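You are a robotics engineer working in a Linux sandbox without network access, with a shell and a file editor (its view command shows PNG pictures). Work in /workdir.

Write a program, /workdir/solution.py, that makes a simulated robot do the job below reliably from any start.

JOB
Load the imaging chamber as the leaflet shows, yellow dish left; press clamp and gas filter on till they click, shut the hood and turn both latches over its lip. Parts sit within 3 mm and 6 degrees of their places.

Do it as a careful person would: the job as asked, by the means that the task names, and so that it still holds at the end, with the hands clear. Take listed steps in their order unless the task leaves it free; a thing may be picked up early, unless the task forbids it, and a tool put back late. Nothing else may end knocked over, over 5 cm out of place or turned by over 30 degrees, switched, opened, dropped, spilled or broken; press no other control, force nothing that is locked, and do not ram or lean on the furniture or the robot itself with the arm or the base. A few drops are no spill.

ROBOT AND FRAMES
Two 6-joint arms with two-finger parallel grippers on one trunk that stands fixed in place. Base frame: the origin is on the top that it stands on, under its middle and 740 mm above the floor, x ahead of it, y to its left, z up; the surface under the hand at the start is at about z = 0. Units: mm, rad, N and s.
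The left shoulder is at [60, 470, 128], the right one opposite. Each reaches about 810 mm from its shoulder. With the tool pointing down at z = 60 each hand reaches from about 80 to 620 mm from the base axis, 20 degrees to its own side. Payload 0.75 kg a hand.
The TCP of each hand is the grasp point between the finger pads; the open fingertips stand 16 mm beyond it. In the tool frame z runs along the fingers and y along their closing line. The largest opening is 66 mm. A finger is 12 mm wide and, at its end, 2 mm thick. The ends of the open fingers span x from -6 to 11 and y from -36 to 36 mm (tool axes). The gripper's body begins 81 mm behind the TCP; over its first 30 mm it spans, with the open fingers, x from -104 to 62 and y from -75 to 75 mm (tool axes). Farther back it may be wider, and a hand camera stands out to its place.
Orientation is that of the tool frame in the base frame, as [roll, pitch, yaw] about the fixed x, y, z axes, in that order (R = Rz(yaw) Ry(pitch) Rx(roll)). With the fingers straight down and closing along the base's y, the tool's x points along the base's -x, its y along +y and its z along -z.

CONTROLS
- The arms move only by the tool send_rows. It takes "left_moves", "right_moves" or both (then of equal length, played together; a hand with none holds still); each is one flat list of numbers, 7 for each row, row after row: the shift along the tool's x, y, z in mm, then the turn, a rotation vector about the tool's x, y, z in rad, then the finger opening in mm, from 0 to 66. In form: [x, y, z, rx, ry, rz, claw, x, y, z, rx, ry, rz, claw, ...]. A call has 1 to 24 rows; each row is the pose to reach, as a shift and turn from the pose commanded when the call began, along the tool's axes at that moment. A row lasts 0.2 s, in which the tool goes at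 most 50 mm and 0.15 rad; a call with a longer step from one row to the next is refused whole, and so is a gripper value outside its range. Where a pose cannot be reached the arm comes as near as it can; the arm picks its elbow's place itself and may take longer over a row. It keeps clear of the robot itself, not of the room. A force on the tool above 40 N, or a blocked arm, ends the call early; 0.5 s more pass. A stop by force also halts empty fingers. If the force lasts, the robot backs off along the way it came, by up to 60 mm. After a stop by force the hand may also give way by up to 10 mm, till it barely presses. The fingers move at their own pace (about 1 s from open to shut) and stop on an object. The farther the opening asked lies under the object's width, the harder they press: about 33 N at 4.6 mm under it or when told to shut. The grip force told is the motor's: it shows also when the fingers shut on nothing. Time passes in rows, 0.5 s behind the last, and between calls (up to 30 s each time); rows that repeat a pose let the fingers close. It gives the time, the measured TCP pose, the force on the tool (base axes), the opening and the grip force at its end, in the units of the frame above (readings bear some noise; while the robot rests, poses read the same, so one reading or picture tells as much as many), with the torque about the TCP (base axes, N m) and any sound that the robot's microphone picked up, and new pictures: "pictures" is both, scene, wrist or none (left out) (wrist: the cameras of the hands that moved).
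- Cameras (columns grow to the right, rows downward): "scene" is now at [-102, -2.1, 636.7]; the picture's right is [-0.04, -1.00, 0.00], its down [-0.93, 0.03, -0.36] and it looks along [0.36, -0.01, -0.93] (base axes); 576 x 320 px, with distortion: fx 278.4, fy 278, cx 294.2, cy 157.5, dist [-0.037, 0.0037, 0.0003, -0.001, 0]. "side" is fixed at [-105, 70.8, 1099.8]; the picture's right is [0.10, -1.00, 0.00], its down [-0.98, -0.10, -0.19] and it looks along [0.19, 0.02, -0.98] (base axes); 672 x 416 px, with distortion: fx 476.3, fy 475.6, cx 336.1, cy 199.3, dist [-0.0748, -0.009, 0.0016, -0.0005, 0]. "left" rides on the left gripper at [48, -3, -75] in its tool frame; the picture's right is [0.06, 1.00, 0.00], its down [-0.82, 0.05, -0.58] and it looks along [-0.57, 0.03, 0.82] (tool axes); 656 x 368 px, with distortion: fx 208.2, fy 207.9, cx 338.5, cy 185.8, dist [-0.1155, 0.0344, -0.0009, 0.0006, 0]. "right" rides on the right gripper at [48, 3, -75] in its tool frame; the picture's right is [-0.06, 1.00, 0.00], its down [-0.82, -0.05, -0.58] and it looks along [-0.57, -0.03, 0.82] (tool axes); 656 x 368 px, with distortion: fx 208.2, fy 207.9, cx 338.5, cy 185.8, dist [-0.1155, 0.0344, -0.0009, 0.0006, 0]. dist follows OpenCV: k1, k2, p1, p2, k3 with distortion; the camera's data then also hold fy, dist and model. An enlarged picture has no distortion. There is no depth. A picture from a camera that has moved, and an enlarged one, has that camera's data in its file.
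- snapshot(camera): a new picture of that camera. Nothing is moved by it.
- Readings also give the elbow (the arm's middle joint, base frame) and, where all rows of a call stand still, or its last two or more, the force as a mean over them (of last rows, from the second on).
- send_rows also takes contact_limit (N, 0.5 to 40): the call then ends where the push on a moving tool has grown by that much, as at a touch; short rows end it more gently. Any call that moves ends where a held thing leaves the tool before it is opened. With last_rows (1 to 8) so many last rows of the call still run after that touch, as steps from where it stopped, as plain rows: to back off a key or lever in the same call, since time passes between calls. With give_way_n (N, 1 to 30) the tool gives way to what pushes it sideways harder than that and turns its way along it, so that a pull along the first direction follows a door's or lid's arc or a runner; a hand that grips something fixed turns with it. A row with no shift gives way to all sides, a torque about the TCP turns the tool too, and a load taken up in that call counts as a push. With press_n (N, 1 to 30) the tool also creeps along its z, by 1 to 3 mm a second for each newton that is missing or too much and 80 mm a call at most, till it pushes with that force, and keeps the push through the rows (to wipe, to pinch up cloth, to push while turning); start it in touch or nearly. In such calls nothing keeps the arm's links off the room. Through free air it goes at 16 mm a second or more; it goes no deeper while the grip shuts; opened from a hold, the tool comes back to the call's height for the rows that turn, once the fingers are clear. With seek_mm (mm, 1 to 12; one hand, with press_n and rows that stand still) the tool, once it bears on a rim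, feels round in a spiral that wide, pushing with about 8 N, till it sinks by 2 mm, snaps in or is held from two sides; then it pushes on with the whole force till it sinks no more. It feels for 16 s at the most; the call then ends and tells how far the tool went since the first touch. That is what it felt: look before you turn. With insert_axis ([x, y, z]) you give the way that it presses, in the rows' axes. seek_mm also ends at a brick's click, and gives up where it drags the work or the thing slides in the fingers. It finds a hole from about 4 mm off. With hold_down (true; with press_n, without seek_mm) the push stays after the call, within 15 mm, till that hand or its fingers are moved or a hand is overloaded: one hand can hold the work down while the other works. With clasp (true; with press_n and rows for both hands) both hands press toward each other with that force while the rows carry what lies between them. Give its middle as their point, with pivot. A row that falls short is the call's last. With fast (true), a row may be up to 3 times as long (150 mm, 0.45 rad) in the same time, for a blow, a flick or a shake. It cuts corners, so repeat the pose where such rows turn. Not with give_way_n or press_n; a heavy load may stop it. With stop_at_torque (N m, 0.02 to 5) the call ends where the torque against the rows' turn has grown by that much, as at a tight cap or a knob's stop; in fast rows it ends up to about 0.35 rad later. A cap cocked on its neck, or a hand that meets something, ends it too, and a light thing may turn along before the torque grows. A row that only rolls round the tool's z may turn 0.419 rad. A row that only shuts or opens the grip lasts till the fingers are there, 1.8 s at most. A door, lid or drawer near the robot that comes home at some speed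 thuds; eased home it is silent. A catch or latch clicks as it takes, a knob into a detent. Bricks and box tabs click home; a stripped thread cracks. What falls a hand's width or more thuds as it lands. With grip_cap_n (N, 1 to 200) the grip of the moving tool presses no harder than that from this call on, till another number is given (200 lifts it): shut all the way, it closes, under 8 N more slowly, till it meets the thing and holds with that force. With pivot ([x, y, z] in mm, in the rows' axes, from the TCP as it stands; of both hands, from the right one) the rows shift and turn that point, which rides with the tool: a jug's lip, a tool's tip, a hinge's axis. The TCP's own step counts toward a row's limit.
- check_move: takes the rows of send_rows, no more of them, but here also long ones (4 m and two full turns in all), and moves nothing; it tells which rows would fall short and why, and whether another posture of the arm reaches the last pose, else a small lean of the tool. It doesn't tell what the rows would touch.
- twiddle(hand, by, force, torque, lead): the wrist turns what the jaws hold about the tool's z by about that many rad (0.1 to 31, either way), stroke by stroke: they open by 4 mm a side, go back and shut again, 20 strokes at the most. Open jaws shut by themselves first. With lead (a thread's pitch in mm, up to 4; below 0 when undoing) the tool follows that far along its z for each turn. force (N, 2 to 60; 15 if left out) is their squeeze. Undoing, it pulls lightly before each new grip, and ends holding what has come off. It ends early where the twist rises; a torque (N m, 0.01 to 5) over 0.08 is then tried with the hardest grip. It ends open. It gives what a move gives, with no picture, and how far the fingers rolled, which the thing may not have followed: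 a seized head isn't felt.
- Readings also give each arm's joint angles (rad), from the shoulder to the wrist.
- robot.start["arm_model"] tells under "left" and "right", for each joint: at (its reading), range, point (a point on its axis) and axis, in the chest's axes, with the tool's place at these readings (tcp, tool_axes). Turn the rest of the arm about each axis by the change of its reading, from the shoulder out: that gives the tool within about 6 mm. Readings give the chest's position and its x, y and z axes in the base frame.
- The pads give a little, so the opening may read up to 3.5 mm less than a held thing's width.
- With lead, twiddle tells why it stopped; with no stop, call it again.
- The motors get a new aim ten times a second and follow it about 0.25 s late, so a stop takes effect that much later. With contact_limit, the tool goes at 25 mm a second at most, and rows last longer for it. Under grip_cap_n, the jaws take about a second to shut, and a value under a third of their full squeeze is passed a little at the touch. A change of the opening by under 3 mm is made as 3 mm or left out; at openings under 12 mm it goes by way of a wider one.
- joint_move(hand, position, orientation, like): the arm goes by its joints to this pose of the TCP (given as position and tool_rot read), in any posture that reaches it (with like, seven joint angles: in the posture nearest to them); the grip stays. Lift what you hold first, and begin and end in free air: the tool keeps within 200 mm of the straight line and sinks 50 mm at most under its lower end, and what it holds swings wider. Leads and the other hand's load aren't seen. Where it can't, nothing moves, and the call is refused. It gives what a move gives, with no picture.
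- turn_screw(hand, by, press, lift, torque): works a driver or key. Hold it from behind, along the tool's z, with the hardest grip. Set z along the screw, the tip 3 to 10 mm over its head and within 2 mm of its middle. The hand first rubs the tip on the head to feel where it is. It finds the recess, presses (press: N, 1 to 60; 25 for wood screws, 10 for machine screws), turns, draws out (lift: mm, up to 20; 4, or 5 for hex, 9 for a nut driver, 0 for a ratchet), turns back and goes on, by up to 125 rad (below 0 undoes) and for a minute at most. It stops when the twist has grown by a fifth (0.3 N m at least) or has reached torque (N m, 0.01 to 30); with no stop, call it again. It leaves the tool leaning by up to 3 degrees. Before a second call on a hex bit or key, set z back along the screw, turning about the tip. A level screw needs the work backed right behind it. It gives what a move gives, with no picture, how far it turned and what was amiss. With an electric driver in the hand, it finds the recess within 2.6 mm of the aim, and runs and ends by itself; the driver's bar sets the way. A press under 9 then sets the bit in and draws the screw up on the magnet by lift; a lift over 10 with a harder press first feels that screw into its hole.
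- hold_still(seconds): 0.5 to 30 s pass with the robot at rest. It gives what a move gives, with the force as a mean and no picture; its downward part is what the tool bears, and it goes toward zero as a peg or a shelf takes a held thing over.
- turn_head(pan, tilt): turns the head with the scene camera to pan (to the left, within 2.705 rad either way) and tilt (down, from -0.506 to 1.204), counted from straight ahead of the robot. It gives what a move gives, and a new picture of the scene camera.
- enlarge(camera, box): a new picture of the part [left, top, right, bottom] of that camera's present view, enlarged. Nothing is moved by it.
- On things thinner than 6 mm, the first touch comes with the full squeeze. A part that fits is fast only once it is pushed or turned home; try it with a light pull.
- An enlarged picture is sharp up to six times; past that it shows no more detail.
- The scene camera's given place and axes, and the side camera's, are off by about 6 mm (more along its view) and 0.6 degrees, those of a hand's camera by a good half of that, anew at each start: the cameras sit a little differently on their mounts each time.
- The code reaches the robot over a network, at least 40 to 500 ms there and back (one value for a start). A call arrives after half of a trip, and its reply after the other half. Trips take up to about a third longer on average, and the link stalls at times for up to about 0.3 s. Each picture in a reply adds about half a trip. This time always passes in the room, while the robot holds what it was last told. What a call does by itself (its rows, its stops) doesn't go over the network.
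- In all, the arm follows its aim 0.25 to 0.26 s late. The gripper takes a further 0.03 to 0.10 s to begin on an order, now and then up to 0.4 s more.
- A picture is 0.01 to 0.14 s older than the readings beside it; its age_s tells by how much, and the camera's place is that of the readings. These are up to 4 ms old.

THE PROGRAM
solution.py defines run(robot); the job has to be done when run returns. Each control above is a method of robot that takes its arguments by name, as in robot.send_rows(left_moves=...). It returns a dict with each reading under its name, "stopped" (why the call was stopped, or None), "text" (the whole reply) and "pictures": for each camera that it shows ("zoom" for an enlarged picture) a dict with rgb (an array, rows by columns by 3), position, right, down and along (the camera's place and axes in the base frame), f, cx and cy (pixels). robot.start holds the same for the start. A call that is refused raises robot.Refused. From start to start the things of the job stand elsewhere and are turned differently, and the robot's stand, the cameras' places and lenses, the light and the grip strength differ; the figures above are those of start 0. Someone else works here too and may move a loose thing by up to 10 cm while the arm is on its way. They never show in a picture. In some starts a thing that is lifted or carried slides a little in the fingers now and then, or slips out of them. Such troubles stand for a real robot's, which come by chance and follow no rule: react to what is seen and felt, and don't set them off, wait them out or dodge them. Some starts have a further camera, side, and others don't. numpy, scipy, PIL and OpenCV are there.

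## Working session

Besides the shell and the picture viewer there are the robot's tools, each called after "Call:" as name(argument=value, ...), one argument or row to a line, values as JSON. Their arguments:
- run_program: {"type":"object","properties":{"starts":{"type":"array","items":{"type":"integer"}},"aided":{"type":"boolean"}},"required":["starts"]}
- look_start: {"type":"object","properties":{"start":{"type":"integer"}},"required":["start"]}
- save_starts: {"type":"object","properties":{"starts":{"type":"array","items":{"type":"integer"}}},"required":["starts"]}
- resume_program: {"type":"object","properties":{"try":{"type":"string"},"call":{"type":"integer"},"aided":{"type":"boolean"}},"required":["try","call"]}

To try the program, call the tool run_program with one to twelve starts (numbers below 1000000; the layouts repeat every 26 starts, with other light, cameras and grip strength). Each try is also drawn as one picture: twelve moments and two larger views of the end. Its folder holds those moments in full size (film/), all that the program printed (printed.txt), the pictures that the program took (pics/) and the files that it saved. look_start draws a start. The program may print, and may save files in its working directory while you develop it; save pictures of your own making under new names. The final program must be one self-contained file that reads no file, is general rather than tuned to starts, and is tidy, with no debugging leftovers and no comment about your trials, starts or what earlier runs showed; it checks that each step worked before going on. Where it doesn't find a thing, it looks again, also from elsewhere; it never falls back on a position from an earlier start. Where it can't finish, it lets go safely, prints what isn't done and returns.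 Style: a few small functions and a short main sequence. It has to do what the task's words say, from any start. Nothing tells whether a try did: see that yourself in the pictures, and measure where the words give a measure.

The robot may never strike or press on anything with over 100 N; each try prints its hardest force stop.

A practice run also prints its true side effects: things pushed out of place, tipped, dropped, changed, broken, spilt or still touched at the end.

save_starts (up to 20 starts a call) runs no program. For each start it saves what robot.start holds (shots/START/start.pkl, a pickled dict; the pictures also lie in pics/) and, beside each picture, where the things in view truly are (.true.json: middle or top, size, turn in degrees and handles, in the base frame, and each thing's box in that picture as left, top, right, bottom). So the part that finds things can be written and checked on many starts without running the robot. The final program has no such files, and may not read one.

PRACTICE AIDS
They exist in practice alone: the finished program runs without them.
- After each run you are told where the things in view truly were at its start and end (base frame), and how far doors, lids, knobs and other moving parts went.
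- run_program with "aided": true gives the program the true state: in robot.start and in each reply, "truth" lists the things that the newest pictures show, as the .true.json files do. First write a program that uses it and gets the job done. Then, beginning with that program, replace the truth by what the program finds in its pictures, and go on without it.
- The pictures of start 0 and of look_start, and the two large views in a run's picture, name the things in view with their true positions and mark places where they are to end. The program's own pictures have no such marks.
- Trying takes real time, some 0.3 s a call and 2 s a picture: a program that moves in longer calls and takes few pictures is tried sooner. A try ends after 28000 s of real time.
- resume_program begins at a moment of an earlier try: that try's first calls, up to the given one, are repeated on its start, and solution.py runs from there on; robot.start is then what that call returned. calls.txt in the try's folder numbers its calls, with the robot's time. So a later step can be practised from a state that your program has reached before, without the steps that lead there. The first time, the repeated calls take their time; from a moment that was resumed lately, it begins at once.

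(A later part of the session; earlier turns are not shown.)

```bash
cd /workdir/dev; cat s1_poses.py s2_solids.py s3_vision.py
```

```text
"""Loads the live-cell imaging chamber as its leaflet shows, shuts the hood and latches it.

Things are modelled as convex solids whose outlines are fitted to the pictures: the head camera
finds them, and the hand cameras measure hand, part and seat. Units are mm, rad and N. Poses are
4 x 4 matrices in a level frame that is the base frame as nearly as the head camera can tell.
"""
from contextlib import suppress
from copy import copy
from dataclasses import dataclass
from functools import cache, partial
from itertools import product

import cv2
import numpy as np
from scipy.spatial import ConvexHull
from scipy.spatial.transform import Rotation

PI = np.pi


class Trouble(Exception):
    """A step did not work."""


# ------------------------------------------------------------------ poses

def frame(at=(0, 0, 0), turn=(0, 0, 0)):
    """The pose with this place and this rotation vector."""
    pose = np.eye(4)
    pose[:3, :3] = cv2.Rodrigues(np.array(turn, float))[0]
    pose[:3, 3] = at
    return pose


def shift(x=0.0, y=0.0, z=0.0):
    return frame(at=(x, y, z))


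def spin(x=0.0, y=0.0, z=0.0):
    return frame(turn=(x, y, z))


def inv(matrix):
    return np.linalg.inv(matrix)


def apply(pose, points):
    return np.asarray(points, float) @ pose[:3, :3].T + pose[:3, 3]


def nudge(pose, twist):
    """The pose shifted by twist[:3] and turned about its own origin by twist[3:], in outer axes."""
    moved = frame(turn=twist[3:]) @ pose
    moved[:3, 3] = pose[:3, 3] + twist[:3]
    return moved


def twist_to(pose, goal):
    """The twist that nudges pose to goal."""
    turn = Rotation.from_matrix(goal[:3, :3] @ pose[:3, :3].T).as_rotvec()
    return np.r_[goal[:3, 3] - pose[:3, 3], turn]


def between(start, goal, step):
    """Evenly spaced poses after start up to goal, at most step mm and step / 250 rad apart."""
    twist = twist_to(start, goal)
    count = int(max(np.linalg.norm(twist[:3]), 250 * np.linalg.norm(twist[3:])) / step) + 1
    return [nudge(start, twist * n / count) for n in range(1, count + 1)]


def yaw_of(pose):
    return np.arctan2(pose[1, 0], pose[0, 0])


def level(pose, z):
    """The upright pose at height z with the same x, y and yaw."""
    return shift(*pose[:2, 3], z) @ spin(z=yaw_of(pose))


def squared(pose):
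    """The pose made upright, unless it clearly leans."""
    return pose if pose[2, 2] < np.cos(0.06) else level(pose, pose[2, 3])


def wrap(angle, period):
    return (angle + period / 2) % period - period / 2


def doubt(across, up, tilt, yaw):
    """The covariance of a twist with these standard deviations."""
    return np.diag(np.square([across, across, up, tilt, tilt, yaw]))


# ------------------------------------------------------------------ solids

class Solid:
    """A convex body. Its tone is a weighting of R, G and B that is higher on it than beside it.

    A solid without a tone only stands in the way; a flat one is only a mark on another.
    """

    def __init__(self, corners, tone=None, flat=False, spacing=3.0):
        self.corners, self.tone, self.flat = np.array(corners, float), tone, flat
        hull, edges = ConvexHull(self.corners), []
        for i, k in product(range(len(hull.simplices)), range(3)):
            one, other = hull.equations[i, :3], hull.equations[hull.neighbors[i, k], :3]
            a, b = self.corners[np.delete(hull.simplices[i], k)]
            length = np.linalg.norm(b - a)
            if i < hull.neighbors[i, k] and one @ other < 0.9999 and length > 0.5:
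                count = max(1, round(length / spacing))
                edges += [(a + (b - a) * (n + 0.5) / count, (b - a) / length, one, other) for n in range(count)]
        self.faces, self.edges = np.unique(hull.equations.round(6), axis=0), np.array(edges)
        self.points = np.r_[self.corners, self.edges[::max(1, round(6 / spacing)), 0]]

    def moved(self, pose):
        twin = copy(self)
        twin.corners, twin.points = apply(pose, self.corners), apply(pose, self.points)
        twin.faces, twin.edges = self.faces @ inv(pose), self.edges @ pose[:3, :3].T
        twin.edges[:, 0] += pose[:3, 3]
        return twin

    def outline(self, eye):
        """Rows of: a point on the outline as seen from eye, the edge's way there, the way outward."""
        point, along, one, other = self.edges.transpose(1, 0, 2)
        rim = (((eye - point) * one).sum(1) > 0) != (((eye - point) * other).sum(1) > 0)
        return np.c_[point, along, one + other][rim]

    def covers(self, eye, points, margin=0.0):
        """Which of the points lie behind this body."""
        height = self.faces[:, :3] @ eye + self.faces[:, 3] - margin
        rate = (points - eye) @ self.faces[:, :3].T
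        cross = -height / np.where(np.abs(rate) < 1e-9, 1e-9, rate)
        enter = np.where(rate < 0, cross, 0).max(1)
        leave = np.where(rate >= 0, cross, 1).min(1).clip(max=1)
        return (leave - enter) * np.linalg.norm(points - eye, axis=1) > 0.3

    def distance(self, points):
        """How far the nearest of the points is, at least, outside this body."""
        return (self.faces[:, :3] @ points.T + self.faces[:, 3:]).max(0).min()


def prism(plan, z, tone=None, spacing=3.0):
    """A solid with this plan between two heights, or a flat mark at one height."""
    flat = np.isscalar(z)
    return Solid([(*point, c) for point in plan for c in ((z, z + 0.05) if flat else z)], tone, flat, spacing)


def box(x, y, z, tone=None, spacing=3.0):
    return prism(list(product(x, y)), z, tone, spacing)


def disc(radius, z, tone=None, at=(0, 0)):
    angles = np.linspace(0, 2 * PI, 16 if tone is None else 32, endpoint=False)
    return prism(at + 1.003 * radius * np.c_[np.cos(angles), np.sin(angles)], z, tone, 3.0 if tone else 10.0)


def moved(solids, pose):
    return [solid.moved(pose) for solid in solids]


def both(size):
    return -size, size


def against(tone):
    return tuple(-weight for weight in tone)


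# ------------------------------------------------------------------ shapes of the job's things

BRIGHT, DARK, ANY = (.33, .33, .33), (-.33, -.33, -.33), (0, 0, 0)
RED, GREEN, BLUE = (.7, -.7, 0), (-.7, .7, 0), (-.7, 0, .7)
YELLOW, ORANGE, CREAM = (.2, .5, -.7), (.7, 0, -.7), (.9, .1, -.5)

CHAMBER = [box((-97, 74.8), (-126.8, 98.9), 8, ANY, 6), box((-96, 74), (-126, 98), (0, 7.5), spacing=10),
           box(both(59.8), both(84.85), (8, 23.9), DARK), box((57, 75), both(70), (7, 28), spacing=10),
           box((-83, -69.2), (27.1, 40.9), 8, YELLOW), box((-83, -69.2), (-40.9, -27.1), 8, RED),
           disc(8.5, (8, 25.9), GREEN, (0, -110)), disc(3.5, (26, 35.5), at=(0, -110))]
LATCH = [box(both(3.05), both(13.4), (33.4, 48), ORANGE, 1.5), disc(8, (8.5, 33))]
HOOD = [box((-122.7, -3.2), both(84.8), (0.8, 33.7), DARK, 6), box((-130, -123), both(71), (0, 4)),
        box((-144.7, -123), both(15.1), (18.9, 30.6), BLUE)]
HINGE, HOOD_OPEN, HANDLE = shift(63, 0, 24), np.radians(105), (-137.5, 0, 24.7)
LEAFLET = [Solid([(x + thick, y, z) for x, z in ((-96, 1), (50, 260)) for y in both(210) for thick in (0, .1)],
                 CREAM, flat=True, spacing=12),
           Solid([(x, y, z) for x, z in ((-94, 0), (52, 259), (96, 0)) for y in both(209)], spacing=15)]

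TROUGH = [box(both(70), both(11.75), 19, ANY), box(both(67.2), both(9), 19, DARK),
          box(both(66), both(8), 15, BRIGHT), box(both(69.9), both(11.7), (0, 14.9), spacing=6),
          *(box(x, y, (14.9, 18.9), spacing=10) for side in both(1) for x, y in (
              (both(69.9), (9.1 * side, 11.7 * side)), ((67.3 * side, 69.9 * side), both(11.7))))]
CARRIER = [box(both(70), both(29.9), 7, BLUE), box(both(69.9), both(29.8), (0, 6.9), spacing=6),
           disc(19.2, 7, DARK, (34, 0)), disc(19.2, 7, DARK, (-34, 0)),
           disc(8.05, 22.1, against(BLUE)), disc(7.9, (7, 22)), disc(5.95, 32.8, against(BLUE)), disc(5.8, (22, 32.7))]
DISH = [disc(17.7, 14, ORANGE), disc(15.5, 14, against(ORANGE)), disc(18, (2, 8.7), ORANGE), disc(15, (8.7, 13.9))]
COVER = [disc(20.5, (0, 9.5), ANY), disc(20.5, 9.5, BRIGHT), disc(13.2, 9.5, DARK)]
CLAMP_PLAN = [(a * x, b * y) for x, y in ((57.2, 0), (56.2, 8), (51.2, 17), (42.1, 22))
              for a, b in product(both(1), both(1))]
CLAMP = [prism(CLAMP_PLAN, 2.7, RED), prism(CLAMP_PLAN, (0, 2.6), spacing=6),
         disc(13.7, 2.7, against(RED), (34, 0)), disc(13.7, 2.7, against(RED), (-34, 0)),
         disc(11.1, (2.7, 16.9)), disc(11.2, 17, ANY), disc(6.25, 17, DARK)]
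FILTER = [disc(15.15, 15.5, GREEN), disc(15, 23, BRIGHT), disc(15.1, (15.6, 22.9)),
          disc(5.5, (0, 15.5)), disc(3, (23, 32))]
PEG = [disc(21.7, (0, 8))]
CLUTTER = [box(both(900), both(900), (0, 27), spacing=900)]  # where a loose thing may have been put unseen


# ------------------------------------------------------------------ shapes of the robot

MAST = [disc(51, (0, 45)), disc(42, (45, 100)),
        Solid([(x + a, b, z) for x, z in ((-3, 100), (-125, 450)) for a, b, _ in disc(19, 0).corners], spacing=15)]
BASES = [disc(radius, z, at=(60, y)) for y in both(470) for radius, z in ((108, (-50, 85)), (70, (85, 700)))]
TIPS = shift(2.6, 0, 16)                                  # the middle of the fingertips, in the tool frame
DOWN = spin(y=PI)
FINGER = np.array([(-2.3, -.1, 15.9), (7.55, -.1, 16.05), (7.5, 1.45, 16.2), (-2.3, 1.45, 15.9),
                   (-19.06, 4.57, -30), (14.7, 17.7, -20), (15.5, 0, -20), (-17, 17.7, -30)])
FINGER_BULK = np.array([(x, y, z) for x, z, thick in ((-2.5, 16, 2), (7.7, 16, 2), (-21, -35, 25), (26, -35, 25),
                                                      (-21, -81, 28), (30, -81, 28)) for y in (0, thick)])
GRIPPER = [box(both(27), both(75), (-111, -81), spacing=10), box((30, 68), both(22), (-111, -68), spacing=10),
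           box((-104, -27), both(20), (-150, -96), spacing=15), box(both(35), both(40), (-230, -111), spacing=20)]


def fingers(shape, opening, tone=None, spacing=1.5):
    return [Solid((shape + (0, opening / 2, 0)) * (1, side, 1), tone, spacing=spacing) for side in both(1)]


@cache
def hand_solids(opening):
    return fingers(FINGER_BULK, opening, spacing=6) + GRIPPER


# ------------------------------------------------------------------ pictures

class View:
    """A picture and the pose of its camera."""

    def __init__(self, picture):
        self.rgb = np.asarray(picture["rgb"], np.float32)
        self.focal = np.array([picture["f"], picture.get("fy", picture["f"])])
        self.centre = np.array([picture["cx"], picture["cy"]]) - 0.5
        self.dist = picture.get("dist", np.zeros(5))
        self.pose = shift(*picture["position"])
        self.pose[:3, :3] = Rotation.from_matrix(np.c_[picture["right"], picture["down"], picture["along"]]).as_matrix()
        self.blockers = []                                # solids that may stand in the way

    def project(self, points):
        local = apply(inv(self.pose), np.atleast_2d(points))
        x, y = (local[:, :2] / local[:, 2:].clip(min=1e-3)).T
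        k1, k2, p1, p2, k3 = self.dist
        r2 = (x * x + y * y).clip(max=1.4 * np.square(self.centre / self.focal).sum())
        gain = 1 + r2 * (k1 + r2 * (k2 + r2 * k3))
        bent = np.c_[x * gain + 2 * p1 * x * y + p2 * (r2 + 2 * x * x),
                     y * gain + 2 * p2 * x * y + p1 * (r2 + 2 * y * y)]
        return (bent * self.focal + self.centre).clip(-1e4, 1e4)

    def inside(self, pixels):
        return ((pixels > 3) & (pixels < np.array(self.rgb.shape[1::-1]) - 4)).all(-1)

    def colours(self, pixels):
        return cv2.remap(self.rgb, np.float32(pixels), None, cv2.INTER_LINEAR, borderMode=cv2.BORDER_REPLICATE)

    def colours_at(self, points):
        return self.colours(self.project(points)[None])[0]

    def shows(self, points):
        shown = self.inside(self.project(points))
        for solid in self.blockers:
            if not solid.flat:
                shown[shown] = ~solid.covers(self.pose[:3, 3], points[shown], 1.0)
        return shown


def rims(solids, eye):
    """The outline rows of the solids that they do not hide from eye themselves, each with its tone."""
    rows = [np.c_[rim, np.tile((*solid.tone, n), (len(rim), 1))]
            for n, solid in enumerate(solids) if solid.tone for rim in [solid.outline(eye)]]
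    rows = np.vstack(rows)
    for n, solid in enumerate(solids):
        if not solid.flat:
            rows = rows[(rows[:, 12] == n) | ~solid.covers(eye, rows[:, :3])]
    return rows[:, :12]


def outline(view, solids, pose):
    """The visible outline: its pixels, outward normals, outward motion per twist, and tones."""
    rows = rims(solids, apply(inv(pose), view.pose[:3, 3]))
    rows = rows[view.shows(apply(pose, rows[:, :3]))]
    points, along, out = apply(pose, rows[:, :3]), rows[:, 3:6] @ pose[:3, :3].T, rows[:, 6:9] @ pose[:3, :3].T
    pixels = view.project(points)
    slope = np.stack([view.project(points + 0.01 * axis) - pixels for axis in np.eye(3)], -1) * 100
    tangent = np.einsum("nij,nj->ni", slope, along)
    normal = tangent[:, ::-1] * (1, -1) / np.linalg.norm(tangent, axis=1, keepdims=True).clip(min=1e-9)
    pull = np.einsum("ni,nij->nj", normal, slope)
    side = np.sign((pull * out).sum(1, keepdims=True))
    return pixels, normal * side, np.c_[pull, np.cross(points - pose[:3, 3], pull)] * side, rows[:, 9:]


def contrast(view, pixels, normal, tones, step, reach):
    """The drop in tone across the outline, at -reach..reach steps along each normal."""
    across = (np.arange(-reach - 1, reach + 2) * np.reshape(step, (-1, 1)))[..., None] * normal[:, None]
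    aside = (normal[:, ::-1] * (1, -1))[:, None]
    strip = sum(view.colours(pixels[:, None] + across + k * aside) for k in (-1, 0, 1)) / 3
    drop = strip[:, :-2] - strip[:, 2:]
    return np.where(tones.any(1, keepdims=True), np.einsum("nkc,nc->nk", drop, tones), np.abs(drop).mean(-1))


def nearest_edges(view, pixels, normal, tones, slack):
    """How far out the picture's edge lies from each outline pixel, and how much that counts."""
    drop, offsets = contrast(view, pixels, normal, tones, 0.75, 7), 0.75 * np.arange(-6, 7)
    peaks = drop[:, 1:-1].clip(min=0) * (drop[:, 1:-1] >= drop[:, :-2]) * (drop[:, 1:-1] > drop[:, 2:])
    best = (np.sqrt(peaks) * np.exp(-(offsets / slack) ** 2 / 6)).argmax(1)
    before, at, after = (drop[np.arange(len(drop)), best + k] for k in range(3))
    gap = offsets[best] + 0.75 * (0.5 * (after - before) / (2 * at - before - after).clip(min=1e-3)).clip(-1, 1)
    return gap, np.tanh((at - 3).clip(min=0) / 8) / (1 + (gap / slack) ** 2) ** 2


def fit_once(view, solids, guess, covariance, rng):
    """Tries random twists on ever finer scales, then polishes on the nearest edges."""
    prior, pose, width = inv(covariance), guess, None
    while width is None or width > 1.3:
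        pixels, normal, motion, tones = outline(view, solids, pose)
        if len(pixels) < 12:
            return guess, 0.0, 0 * prior
        gram = motion.T @ motion / len(motion)
        width = np.sqrt(np.trace(gram @ covariance)) if width is None else 0.6 * width
        spread = 1.5 * inv(prior + gram / width ** 2)
        trials = np.r_[np.zeros((1, 6)), rng.standard_normal((1500, 6)) @ np.linalg.cholesky(spread).T]
        step = (np.sqrt(((motion @ spread) * motion).sum(1, keepdims=True)) / 4).clip(min=0.7)
        strength = np.tanh(contrast(view, pixels, normal, tones, step, 14).clip(min=0) / 25)
        cells = np.rint(motion @ trials.T / step).clip(-14, 14).astype(int) + 14
        away = trials + twist_to(guess, pose)
        score = np.take_along_axis(strength, cells, 1).mean(0) - 0.004 * ((away @ prior) * away).sum(1)
        pose = nudge(pose, trials[np.argsort(-score)[:4]].mean(0))
    for slack in (2.0, 1.4, 1.0, 0.8, 0.8):
        pixels, normal, motion, tones = outline(view, solids, pose)
        if len(pixels) < 12:
            return guess, 0.0, 0 * prior
        gap, weight = nearest_edges(view, pixels, normal, tones, slack)
        information = motion.T @ (motion * weight[:, None])
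        pull = motion.T @ (weight * gap) - prior @ twist_to(guess, pose)
        pose = nudge(pose, np.linalg.solve(prior + information, pull))
    found = normal[weight > 0.15]
    return pose, np.linalg.eigvals(inv(normal.T @ normal + np.eye(2) / 2) @ found.T @ found).real.min(), information


def fit(view, solids, guess, covariance, tries=3):
    """The pose near guess at which the solids best match the view, the share of their outline that
    is found there (in its worst direction), and the information that the view gives about that pose."""
    return max((fit_once(view, solids, guess, covariance, np.random.default_rng(n)) for n in range(tries)),
               key=lambda result: result[1])


def search(view, solids, period, area, z=0.0, count=4):
    """The count upright poses at height z, in area (x from, to, y from, to), that match best."""
    cell = max(1.0, max(np.hypot(*solid.corners[:, :2].T).max() for solid in solids) / 70)
    stride, pad, yaws = (2, 73, np.arange(-period / 2, period / 2, PI / 90)) if period else (1, 25, [0.0])
    xs, ys = (np.arange(low - pad * cell, high + pad * cell, cell) for low, high in (area[:2], area[2:]))
    grid = np.stack(np.meshgrid(xs, ys, indexing="ij"), -1)
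    eye = view.pose[:3, 3] - (xs.mean(), ys.mean(), z)

    @cache
    def rectified(height):
        points = np.dstack([grid, np.full(grid.shape[:2], z + height)])
        rays = points[::5, ::5] - view.pose[:3, 3]
        on_table = view.pose[:3, 3] + rays * (1 - view.pose[2, 3]) / rays[..., 2:]
        shown = view.shows(on_table.reshape(-1, 3)).reshape(rays.shape[:2]).repeat(5, 0).repeat(5, 1)
        colours = view.colours(view.project(points.reshape(-1, 3)).reshape(grid.shape))
        return np.where(shown[:len(xs), :len(ys), None], colours, np.nan)

    @cache
    def toned(height, tone):
        return rectified(height) @ np.float32(tone)

    def probe(row, yaw, outward):
        i, j = pad + np.rint(spin(z=yaw)[:2, :2] @ (row[:2] / cell + outward * row[6:8])).astype(int)
        picture = toned(3 * cell * round(row[2] / 3 / cell), tuple(row[9:]) if row[9:].any() else BRIGHT)
        return picture[i:i + len(xs) - 2 * pad:stride, j:j + len(ys) - 2 * pad:stride]

    def match(yaw):
        rows = rims(solids, apply(spin(z=-yaw), eye))
        return np.nansum([(probe(row, yaw, -1.3) - probe(row, yaw, 1.3)).clip(-20, 20)
                          for row in rows[::1 + len(rows) // 70]], 0)

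    scores = np.array([match(yaw) for yaw in yaws])
    best, places, poses = scores.max(0), grid[pad:-pad:stride, pad:-pad:stride], []
    for _ in range(count):
        i, j = np.unravel_index(best.argmax(), best.shape)
        poses.append(shift(*places[i, j], z) @ spin(z=yaws[scores[:, i, j].argmax()]))
        best[np.linalg.norm(places - places[i, j], axis=-1) < 25 * cell] = -np.inf
    return poses
```

```bash
cd /workdir/dev; cat s4_cell.py s5_hand.py
```

```text
# ------------------------------------------------------------------ the things on the table

TABLE = (-110, 560, -450, 450)                            # where things are looked for: x from, to, y from, to
TABLE_TOP = [box(TABLE[:2], both(400), 0, spacing=900)]
FOOTPRINT = box((-92, 70), (-122, 94), both(60))          # the chamber's, where nothing can lie on the table
ASKEW = doubt(5, 6, .1, .06)                              # for a part that lies on other things
LOOKOUTS = ((390, 70), (280, 260), (100, 240))            # from where the hands look for what is hidden


@dataclass(eq=False)
class Thing:
    name: str
    solids: list
    period: float = 2 * PI                                # the turn after which it looks the same; 0 if round
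    rest: float = 0.0                                     # the height at which it waits
    yellow: bool = None                                   # tells the dishes apart
    pose: np.ndarray = None
    fixed: bool = False                                   # it belongs to the chamber, or sits in it
    before: View = None                                   # the head camera's view before it was first handled

    def body(self):
        return moved(self.solids, self.pose)


@dataclass(eq=False)
class Part(Thing):
    base: Thing = None                                    # what it is set on
    seat: np.ndarray = None                               # its pose on that base
    entry: float = 0.0                                    # how far over the seat it first meets the base
    width: float = 0.0                                    # its width where it is gripped
    tips: float = 0.0                                     # the height of the fingertips over its bottom
    leeway: float = 1.5                                   # how much too high it may seem when it is home
    clicks: bool = False
    tried: tuple = ()                                     # the tool's poses at earlier grips

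    def place(self):
        return self.base.pose @ self.seat

    def landings(self, view):
        """Where it may lie on other things: only where the head camera's view has changed."""
        changed = np.abs(cv2.blur(view.rgb - self.before.rgb, (3, 3))).max(2, keepdims=True) > 15
        view.rgb[cv2.dilate(np.uint8(changed), np.ones((7, 7))) == 0] = np.nan
        return [pose for pose in (self.place(), *search(view, self.solids, self.period, TABLE, 20))
                if np.isfinite(view.colours_at(apply(pose, self.solids[0].points))).mean() > 0.7]


def leaflet_parts(chamber):
    """The parts in the leaflet's order."""
    insert = partial(Part, period=PI, base=chamber, entry=8, leeway=2.8)
    trough = insert("trough", TROUGH, seat=shift(33, 0, 16) @ spin(z=PI / 2), width=24, tips=12)
    carrier = insert("carrier", CARRIER, seat=shift(-19, 0, 16) @ spin(z=PI / 2), width=16, tips=11)
    dishes = [Part(f"{colour} dish", DISH, 0, yellow=colour == "yellow", base=carrier, seat=shift(x, 0, 3),
                   entry=4, width=35, tips=6.5) for colour, x in (("yellow", 34), ("red", -34))]
    covers = [Part(f"cover of the {dish.name}", COVER, 0, base=dish, seat=shift(z=7), entry=7, width=41, tips=3)
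              for dish in dishes]
    clamp = Part("clamp", CLAMP, PI, base=carrier, seat=shift(z=20.7), entry=13, width=22.5, tips=5, clicks=True)
    gas_filter = Part("gas filter", FILTER, 0, rest=8, base=chamber, seat=shift(0, -110, 26), entry=10,
                      width=30.5, tips=10, clicks=True)
    return [trough, carrier, *dishes, *covers, clamp, gas_filter]


def has_its_colour(view, thing, pose):
    """False if the thing is one of the dishes, and the rim at this pose is that of the other."""
    red, green, blue = np.median(view.colours_at(apply(pose, disc(16.6, 14).corners)), axis=0)
    return thing.yellow in (None, green - blue > 0.27 * (red - blue))


def is_gone(view, thing):
    in_sight = view.shows(apply(thing.pose, thing.solids[0].corners)).mean() > 0.5
    return in_sight and fit(view, thing.solids, thing.pose, doubt(1.5, .5, .003, .01), tries=1)[1] < 0.35


class Cell:
    """What is known of the things, and the cameras that look for them."""

    def __init__(self, robot):
        self.robot, self.cameras, self.mounts = robot, [], {}
        self.chamber = Thing("chamber", CHAMBER, fixed=True)
        self.hood = Thing("hood", HOOD, fixed=True)
        self.latches = [Thing(f"{side} latch", LATCH, PI, fixed=True) for side in ("left", "right")]
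        self.leaflet, self.peg = Thing("leaflet", LEAFLET), Thing("peg", PEG)
        self.parts = leaflet_parts(self.chamber)
        self.hands = [Hand(self, side) for side in ("left", "right")]

    def known(self, but=None):
        things = [self.chamber, self.hood, *self.latches, self.leaflet, self.peg, *self.parts]
        return [thing for thing in things if thing.pose is not None and thing is not but]

    def bodies(self, but=None):
        """All that a hand may run into. The errors of the shoulders' places tell where the robot itself stands."""
        stand = shift(*np.mean([hand.error[6:] for hand in self.hands], axis=0))
        return moved(MAST + BASES, stand) + [solid for thing in self.known(but) for solid in thing.body()]

    def blockers(self, but=None):
        return self.bodies(but) + [solid for hand in self.hands for solid in moved(hand_solids(40), hand.pose())]

    def landmarks(self, but=None):
        """The chamber with all that sits in it, in its own frame."""
        return [solid for thing in self.known(but) if thing.fixed
                for solid in moved(thing.solids, inv(self.chamber.pose) @ thing.pose)]

    def hood_at(self, angle):
        return self.chamber.pose @ HINGE @ spin(y=angle)

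    def set_chamber(self, pose):
        self.chamber.pose = pose
        self.hood.pose = self.hood_at(HOOD_OPEN)
        for latch, y in zip(self.latches, (55, -55)):
            latch.pose = pose @ shift(-78, y)

    def picture(self, camera, whole=None, around=None):
        """A view from the head or side camera: all of it, or enlarged around some points."""
        if whole is None:
            view = View(self.robot.snapshot(camera=camera)["pictures"][camera])
        else:
            pixels = whole.project(around)
            middle, half = (pixels.max(0) + pixels.min(0)) / 2, (np.ptp(pixels, axis=0) / 2 + 6).clip(min=40)
            limits = np.clip([middle - half, middle + half], 0, whole.rgb.shape[1::-1])
            view = View(self.robot.enlarge(camera=camera, box=limits.ravel().tolist())["pictures"]["zoom"])
        view.pose = view.pose @ self.mounts.get(camera, np.eye(4))
        return view

    def close_up(self, camera, whole, solids, pose):
        corners = apply(pose, np.vstack([solid.corners for solid in solids]))
        return self.picture(camera, whole, corners)

    def find_chamber(self, camera):
        """Finds the chamber with the head or side camera, and by it that camera's errors."""
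        whole = self.picture(camera)
        for guess in [self.chamber.pose] if self.mounts else search(whole, CHAMBER, 2 * PI, (60, 460, -250, 250)):
            self.set_chamber(guess)
            view = self.close_up(camera, whole, self.landmarks(), guess)
            pose, quality, _ = fit(view, self.landmarks(), guess, doubt(12, 12, .015, .025), tries=6)
            if quality > 0.55:
                self.set_chamber(guess if self.mounts else level(pose, 0))
                self.mounts[camera] = inv(view.pose) @ self.chamber.pose @ inv(pose) @ view.pose
                return True
        return False

    def set_up(self):
        """Ties all cameras to the chamber."""
        self.mounts = {}
        for pan, tilt in ((0, 1.2), (0.25, 1.1), (-0.25, 1.1), (0, 1.0)):
            self.robot.turn_head(pan=pan, tilt=tilt)
            if self.find_chamber("scene"):
                break
        else:
            raise Trouble("the chamber is not found")
        self.cameras = ["scene"] + ["side"] * ("side" in self.robot.start["pictures"] and self.find_chamber("side"))
        for hand in self.hands:
            hand.find_fingers()
            hand.look()

    def park(self):
        for hand in self.hands:
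            hand.park()

    def outlooks(self, thing):
        """Ever more views, each with the area that it shows and a way to look closer at the thing in some pose."""
        for camera in self.cameras:
            whole = self.picture(camera)
            wide = whole if thing is self.leaflet else self.close_up(camera, whole, TABLE_TOP, np.eye(4))
            wide.blockers = self.blockers()
            yield wide, TABLE, partial(self.close_up, camera, whole, thing.solids)
        for (x, y), hand in product(LOOKOUTS, self.hands):
            self.park()
            hand.jaws(66)
            with suppress(Trouble):
                hand.travel(shift(x, y * hand.sign, 130) @ spin(z=hand.yaw) @ DOWN, margin=25)
            view = hand.look()
            yield view, np.repeat((x, y * hand.sign), 2) + (-190, 190, -220, 220), lambda pose: view

    def find(self, thing):
        """Looks for a loose thing all over the table."""
        thing.pose = None
        self.peg.pose = None if thing.rest else self.peg.pose
        landings = thing.landings(self.picture("scene")) if thing.before else []
        for wide, area, closer in self.outlooks(thing):
            for guess in search(wide, thing.solids, thing.period, area, thing.rest, 5) + landings:
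                view, flat = closer(guess), guess[2, 3] == thing.rest
                view.blockers = wide.blockers
                pose, quality, _ = fit(view, thing.solids, guess, doubt(4, 1.5, .004, .04) if flat else ASKEW)
                seen = len(outline(view, thing.solids, pose)[0])
                buried = flat and FOOTPRINT.distance(apply(inv(self.chamber.pose) @ pose, thing.solids[0].points)) < 0
                if quality > 0.55 and seen > 30 and has_its_colour(view, thing, pose) and not buried:
                    thing.pose = level(pose, thing.rest) if flat else squared(pose)
                    return self.park()
        raise Trouble(f"the {thing.name} is not found")

    def survey(self):
        """Finds each loose thing, unless the head camera shows it where it was, or cannot see that place."""
        whole = self.picture("scene")
        wide = self.close_up("scene", whole, TABLE_TOP, np.eye(4))
        for thing in [self.leaflet, *sorted(self.parts, key=lambda part: part.solids is COVER)]:   # the plainest last
            view = whole if thing is self.leaflet else wide
            view.blockers = self.blockers(thing)
            if thing.pose is None or not thing.fixed and is_gone(view, thing):
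                self.find(thing)
            if thing.rest and not thing.fixed:
                self.peg.pose = level(thing.pose, 0)
        return whole

# ------------------------------------------------------------------ arms

UPPER_ARM, ELBOW_BEND, FOREARM, WRIST = 305.9, 0.197, 300.0, 200.0
FRICTION = np.array([1.2, 11, 7, 1, 3, 1.5]) / 1000         # how far each joint trails its command
PARK = (250, 470, 260)
DETOURS = sorted(product((0, -70, 70, -130, 130), (0, 130, -130, 220, -220)), key=np.linalg.norm)


class Arm:
    """The kinematics of one arm."""

    def __init__(self, side):
        self.side, self.sign = side, 1 if side == "left" else -1
        self.shoulder = np.array([60, 470 * self.sign, 128])
        self.yaw = -self.sign * PI / 2                    # with this yaw its camera looks toward the chamber
        self.home = shift(PARK[0], PARK[1] * self.sign, PARK[2]) @ spin(z=self.yaw) @ DOWN

    def forward(self, q):
        upper, fore = q[1] + ELBOW_BEND, q[1] + q[2]
        return (shift(*self.shoulder) @ spin(z=q[0]) @ spin(y=upper) @ shift(z=UPPER_ARM) @ spin(y=fore - upper)
                @ shift(z=FOREARM) @ spin(z=q[3]) @ spin(y=q[4]) @ spin(z=q[5]) @ shift(z=WRIST))

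    def wrist(self, pose):
        return apply(pose, (0, 0, -WRIST)) - self.shoulder

    def inverse(self, pose):
        x, y, z = self.wrist(pose)
        span, pan, pitch = np.linalg.norm((x, y, z)), np.arctan2(y, x), np.arctan2(np.hypot(x, y), z)
        upper, fore = (pitch + side * np.arccos(np.clip((a * a + span * span - b * b) / (2 * a * span), -1, 1))
                       for side, a, b in ((-1, UPPER_ARM, FOREARM), (1, FOREARM, UPPER_ARM)))
        rest = inv(spin(z=pan) @ spin(y=fore)) @ pose
        return np.array([pan, upper - ELBOW_BEND, fore - upper + ELBOW_BEND, np.arctan2(rest[1, 2], rest[0, 2]),
                         np.arccos(rest[2, 2]), np.arctan2(rest[2, 1], -rest[2, 0])])

    def slack(self, pose):
        """About how many mm the pose is inside of what the arm reaches well."""
        q = self.inverse(pose)
        return min(598 - np.linalg.norm(self.wrist(pose)), 100 * min(q[4] - 0.4, 2.1 - q[4], 2.9 - abs(q[5])))


class Hand(Arm):
    """An arm that learns its own errors from pictures and moves to true poses."""

    def __init__(self, cell, side):
        super().__init__(side)
        self.cell, self.robot, self.reply = cell, cell.robot, cell.robot.start
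        self.error = np.zeros(9)                          # of the six joint readings and of the shoulder's place
        self.doubt = np.diag(np.square([.03] * 6 + [8] * 3))
        self.lead, self.sag = np.zeros(6), np.zeros(6)    # what the joints' commands get added
        self.aim, self.opening = self.read_pose(), 66
        self.mount = self.told_mount = inv(self.aim) @ View(self.reply["pictures"][side]).pose
        self.looked_from = self.inverse(self.aim)
        self.clicked = False
        self.load, self.hold = None, None                 # the part in the fingers and its pose in the tool frame
        self.taken = None                                 # the tool's pose, the hold and the errors at the pick

    def reading(self, name):
        return self.reply[f"{self.side}_{name}"]

    def read_pose(self):
        pose = shift(*self.reading("position"))
        pose[:3, :3] = Rotation.from_euler("xyz", self.reading("tool_rot")).as_matrix()
        return pose

    def pose(self, change=0.0):
        error = self.error + change
        return shift(*error[6:]) @ self.forward(self.inverse(self.read_pose()) + error[:6])

    def joints_for(self, pose):
        """What the joints read when the tool truly has this pose."""
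        return self.inverse(shift(*-self.error[6:]) @ pose) - self.error[:6]

    def outward(self, out, aside=0.0):
        """A shift away from the shoulder and sideways."""
        return shift(*apply(spin(z=self.inverse(self.pose())[0]), (out, aside, 0)))

    def rows(self, aims, opening):
        steps = [twist_to(np.eye(4), inv(self.aim) @ aim) for aim in aims]
        return {f"{self.side}_moves": [float(number) for step in steps for number in (*step, opening)]}

    def reaches(self, poses, opening, spare):
        """Whether the robot's own guard lets the hand come to these poses, with some mm to spare."""
        to_body = min(-poses[0][:2, 3], self.shoulder[:2] - poses[0][:2, 3], key=np.linalg.norm)
        inward = shift(*spare * to_body / np.linalg.norm(to_body), -spare / 2)
        aims = [self.forward(self.joints_for(inward @ pose) + self.sag) for pose in (shift(z=60) @ poses[0], *poses)]
        return "short" not in self.robot.check_move(**self.rows(aims, opening))["text"]

    def send(self, aims, **options):
        for first in range(0, len(aims), 24):
            self.reply = self.robot.send_rows(**self.rows(aims[first:first + 24], self.opening), **options)
            self.aim = aims[first:first + 24][-1]
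            self.clicked |= any(sound in self.reply.get("heard", "") for sound in ("click", "snap"))
            if self.reply["stopped"] or "out of reach" in self.reply["text"]:
                self.aim, self.lead, self.sag = self.read_pose(), np.zeros(6), np.zeros(6)
                raise Trouble(f"the {self.side} hand was stopped: {self.reply['stopped'] or 'out of reach'}")

    def follow(self, poses, **options):
        """Moves through true poses, leading each joint by its friction."""
        aims, last = [self.aim], self.inverse(self.read_pose())
        for pose in poses:
            joints = self.joints_for(pose)
            moves = np.abs(joints - last) > 0.0005 + FRICTION / 5
            self.lead = np.where(moves, FRICTION * np.sign(joints - last), self.lead)
            last = np.where(moves, joints, last)
            aims += between(aims[-1], self.forward(joints + self.lead + self.sag), 35)
        self.send(aims[1:] + aims[-1:], **options)

    def go(self, *goals, step=20.0):
        starts = (self.pose(), *goals)
        self.follow([pose for start, goal in zip(starts, goals) for pose in between(start, goal, step)])

    def settle(self, goal, within=0.7):
        """Comes down on goal in free air, again and again, learning how the joints sag."""
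        for _ in range(5):
            run_up = shift(z=5) @ goal
            self.follow(between(self.pose(), run_up, 6) + between(run_up, goal, 1.3))
            if self.reading("wrist_force")[2] > 15:
                raise Trouble(f"something is in the way of the {self.side} hand")
            miss = twist_to(self.pose(), goal)
            self.sag = (self.sag + 0.5 * (self.joints_for(goal) - self.inverse(self.read_pose()))).clip(-.03, .03)
            if np.linalg.norm(miss[:2]) < within and np.linalg.norm(miss[2:] * (.5, 40, 40, 70)) < 2 * within:
                return

    def push(self, height, force):
        """Goes straight down, step by step, to this height, this force or a click."""
        for _ in range(30):
            if self.pose()[2, 3] < height or self.reading("wrist_force")[2] > force or self.clicked:
                break
            self.send([shift(z=-1.5) @ self.aim])

    def jaws(self, opening, force=200):
        self.opening = float(opening)
        self.send([self.aim], grip_cap_n=force)
        return self.reading("opening")

    # -------------------------------------------------------------- looking

    def aim_view(self, view, but=None):
        """Gives the view its camera's true pose and all that stands in its way."""
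        view.pose = self.pose() @ self.mount
        view.blockers = moved(fingers(FINGER_BULK, self.reading("opening"), spacing=20), self.pose())
        if self.load:
            self.load.pose = self.pose() @ self.hold
        view.blockers += MAST + [solid for thing in self.cell.known(but) if not thing.fixed for solid in thing.body()]

    def snapshot(self):
        self.send([self.aim], pictures="wrist")
        return View(self.reply["pictures"][self.side])

    def find_fingers(self):
        """Measures how the camera sits on the gripper."""
        for opening in (40, 25, 55):
            shapes = fingers(FINGER, self.jaws(opening), DARK)
            view = self.snapshot()
            view.pose = self.told_mount
            pose, quality, _ = fit(view, shapes, np.eye(4), doubt(3, 3, .006, .006), tries=6)
            if quality > 0.3:
                self.mount = inv(pose) @ self.told_mount
                return
        raise Trouble(f"the {self.side} camera does not show its fingers")

    def look(self, at=None):
        """Takes a picture, learns the arm's errors from where it shows the chamber, and returns it."""
        view, chamber, joints = self.snapshot(), self.cell.chamber.pose, self.inverse(self.read_pose())
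        drift = 0.001 + 0.006 * min(1, np.linalg.norm(joints - self.looked_from))
        self.doubt, self.looked_from = self.doubt + np.diag(np.square([drift] * 6 + [100 * drift] * 3)), joints
        self.aim_view(view)
        tool = self.pose()
        slope = np.array([twist_to(tool, self.pose(1e-4 * change)) * 1e4 for change in np.eye(9)]).T
        seeming = slope + np.r_[np.cross(slope[3:].T, (chamber - tool)[:3, 3]).T, np.zeros((3, 9))]
        marks = self.cell.landmarks(at)
        found, quality, information = fit(view, marks, chamber, seeming @ self.doubt @ seeming.T)
        if quality > 0.4:
            gain = self.doubt @ slope.T @ inv(slope @ self.doubt @ slope.T)
            for _ in range(3):
                self.error = self.error + gain @ twist_to(self.pose(), chamber @ inv(found) @ tool)
            self.doubt = inv(inv(self.doubt) + seeming.T @ information @ seeming / 4)
        self.aim_view(view, at)
        view.blockers += moved(marks, chamber)
        return view

    def measure(self, thing, covariance):
        """Looks at a thing near where it is thought to be, and returns its pose."""
        view = self.look(thing)
        pose, quality, _ = fit(view, thing.solids, thing.pose, covariance)
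        if quality < 0.6:
            other, better, _ = fit(view, thing.solids, thing.pose, 9 * covariance, tries=8)
            if better > quality + 0.15:
                pose, quality = other, better
        if quality < 0.35 or not has_its_colour(view, thing, pose):
            thing.pose = thing.pose if thing.fixed else None
            raise Trouble(f"the {thing.name} is not where it was")
        return pose

    # -------------------------------------------------------------- finding a way

    def gaps(self, pose, others, opening):
        """How far the hand at this pose, with its load, stays from each of the other solids."""
        own = hand_solids(round(opening)) + (moved(self.load.solids, self.hold) if self.load else [])
        own = [solid for solid in own if not solid.flat]
        points = apply(pose, np.vstack([solid.points for solid in own]))
        gaps = np.array([other.distance(points) for other in others if not other.flat])
        for n, other in enumerate(other for other in others if not other.flat):
            if gaps[n] < 40:
                local = apply(inv(pose), other.points)
                gaps[n] = min(gaps[n], *(solid.distance(local) for solid in own))
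        return gaps

    def travel(self, goal, margin=15):
        """Goes to goal, or as little over it as leaves room, on a low and short way."""
        start, others, ways = self.pose(), self.cell.bodies(self.load) + CLUTTER, []
        overhead = [self.gaps(shift(z=300) @ pose, others, self.opening) for pose in (start, goal)]
        margins = (np.min(overhead, axis=0) - 3).clip(max=margin)   # less beside what no lift gets away from

        def lift(pose):
            return next((z for z in range(0, 260, 15) if self.slack(shift(z=z) @ pose) > 0
                         and (self.gaps(shift(z=z) @ pose, others, self.opening) > margins).all()), np.inf)

        for aside in DETOURS:
            middle = shift(*aside) @ nudge(start, twist_to(start, goal) / 2)
            line = [start, *between(start, middle, 20), *between(middle, goal, 20)]
            lifts = np.array([0, *map(lift, line[1:])], float)
            ways.append((len(line) + lifts[1:-1].max() / 5, line, lifts))
            if lifts[1:-1].max() <= 75:
                break
        cost, line, lifts = min(ways, key=lambda way: way[0])
        if not np.isfinite(cost + lifts[-1]):
            raise Trouble(f"the {self.side} hand finds no way")
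        lifts[:-1] = np.max([lifts[:-1], lifts[1:], np.r_[0, lifts[:-2]]], axis=0)
        self.go(*(shift(z=z) @ pose for z, pose in zip(lifts, line)), step=30)

    def parked(self):
        return np.linalg.norm(twist_to(self.read_pose(), self.home)) < 20

    def park(self):
        """Goes to the parking place, and stands there with a command that is known exactly."""
        start = self.pose()
        if self.parked():
            return
        if self.cell.cameras:
            self.travel(self.home)
        else:                                             # nothing is known yet: back, and high over all
            self.go(shift(PARK[0] - start[0, 3], 0, max(0, PARK[2] - start[2, 3])) @ start, self.home, step=30)
        angles = Rotation.from_matrix(self.home[:3, :3]).as_euler("xyz").tolist()
        self.reply = self.robot.joint_move(hand=self.side, position=self.home[:3, 3].tolist(), orientation=angles)
        self.aim = self.home
```

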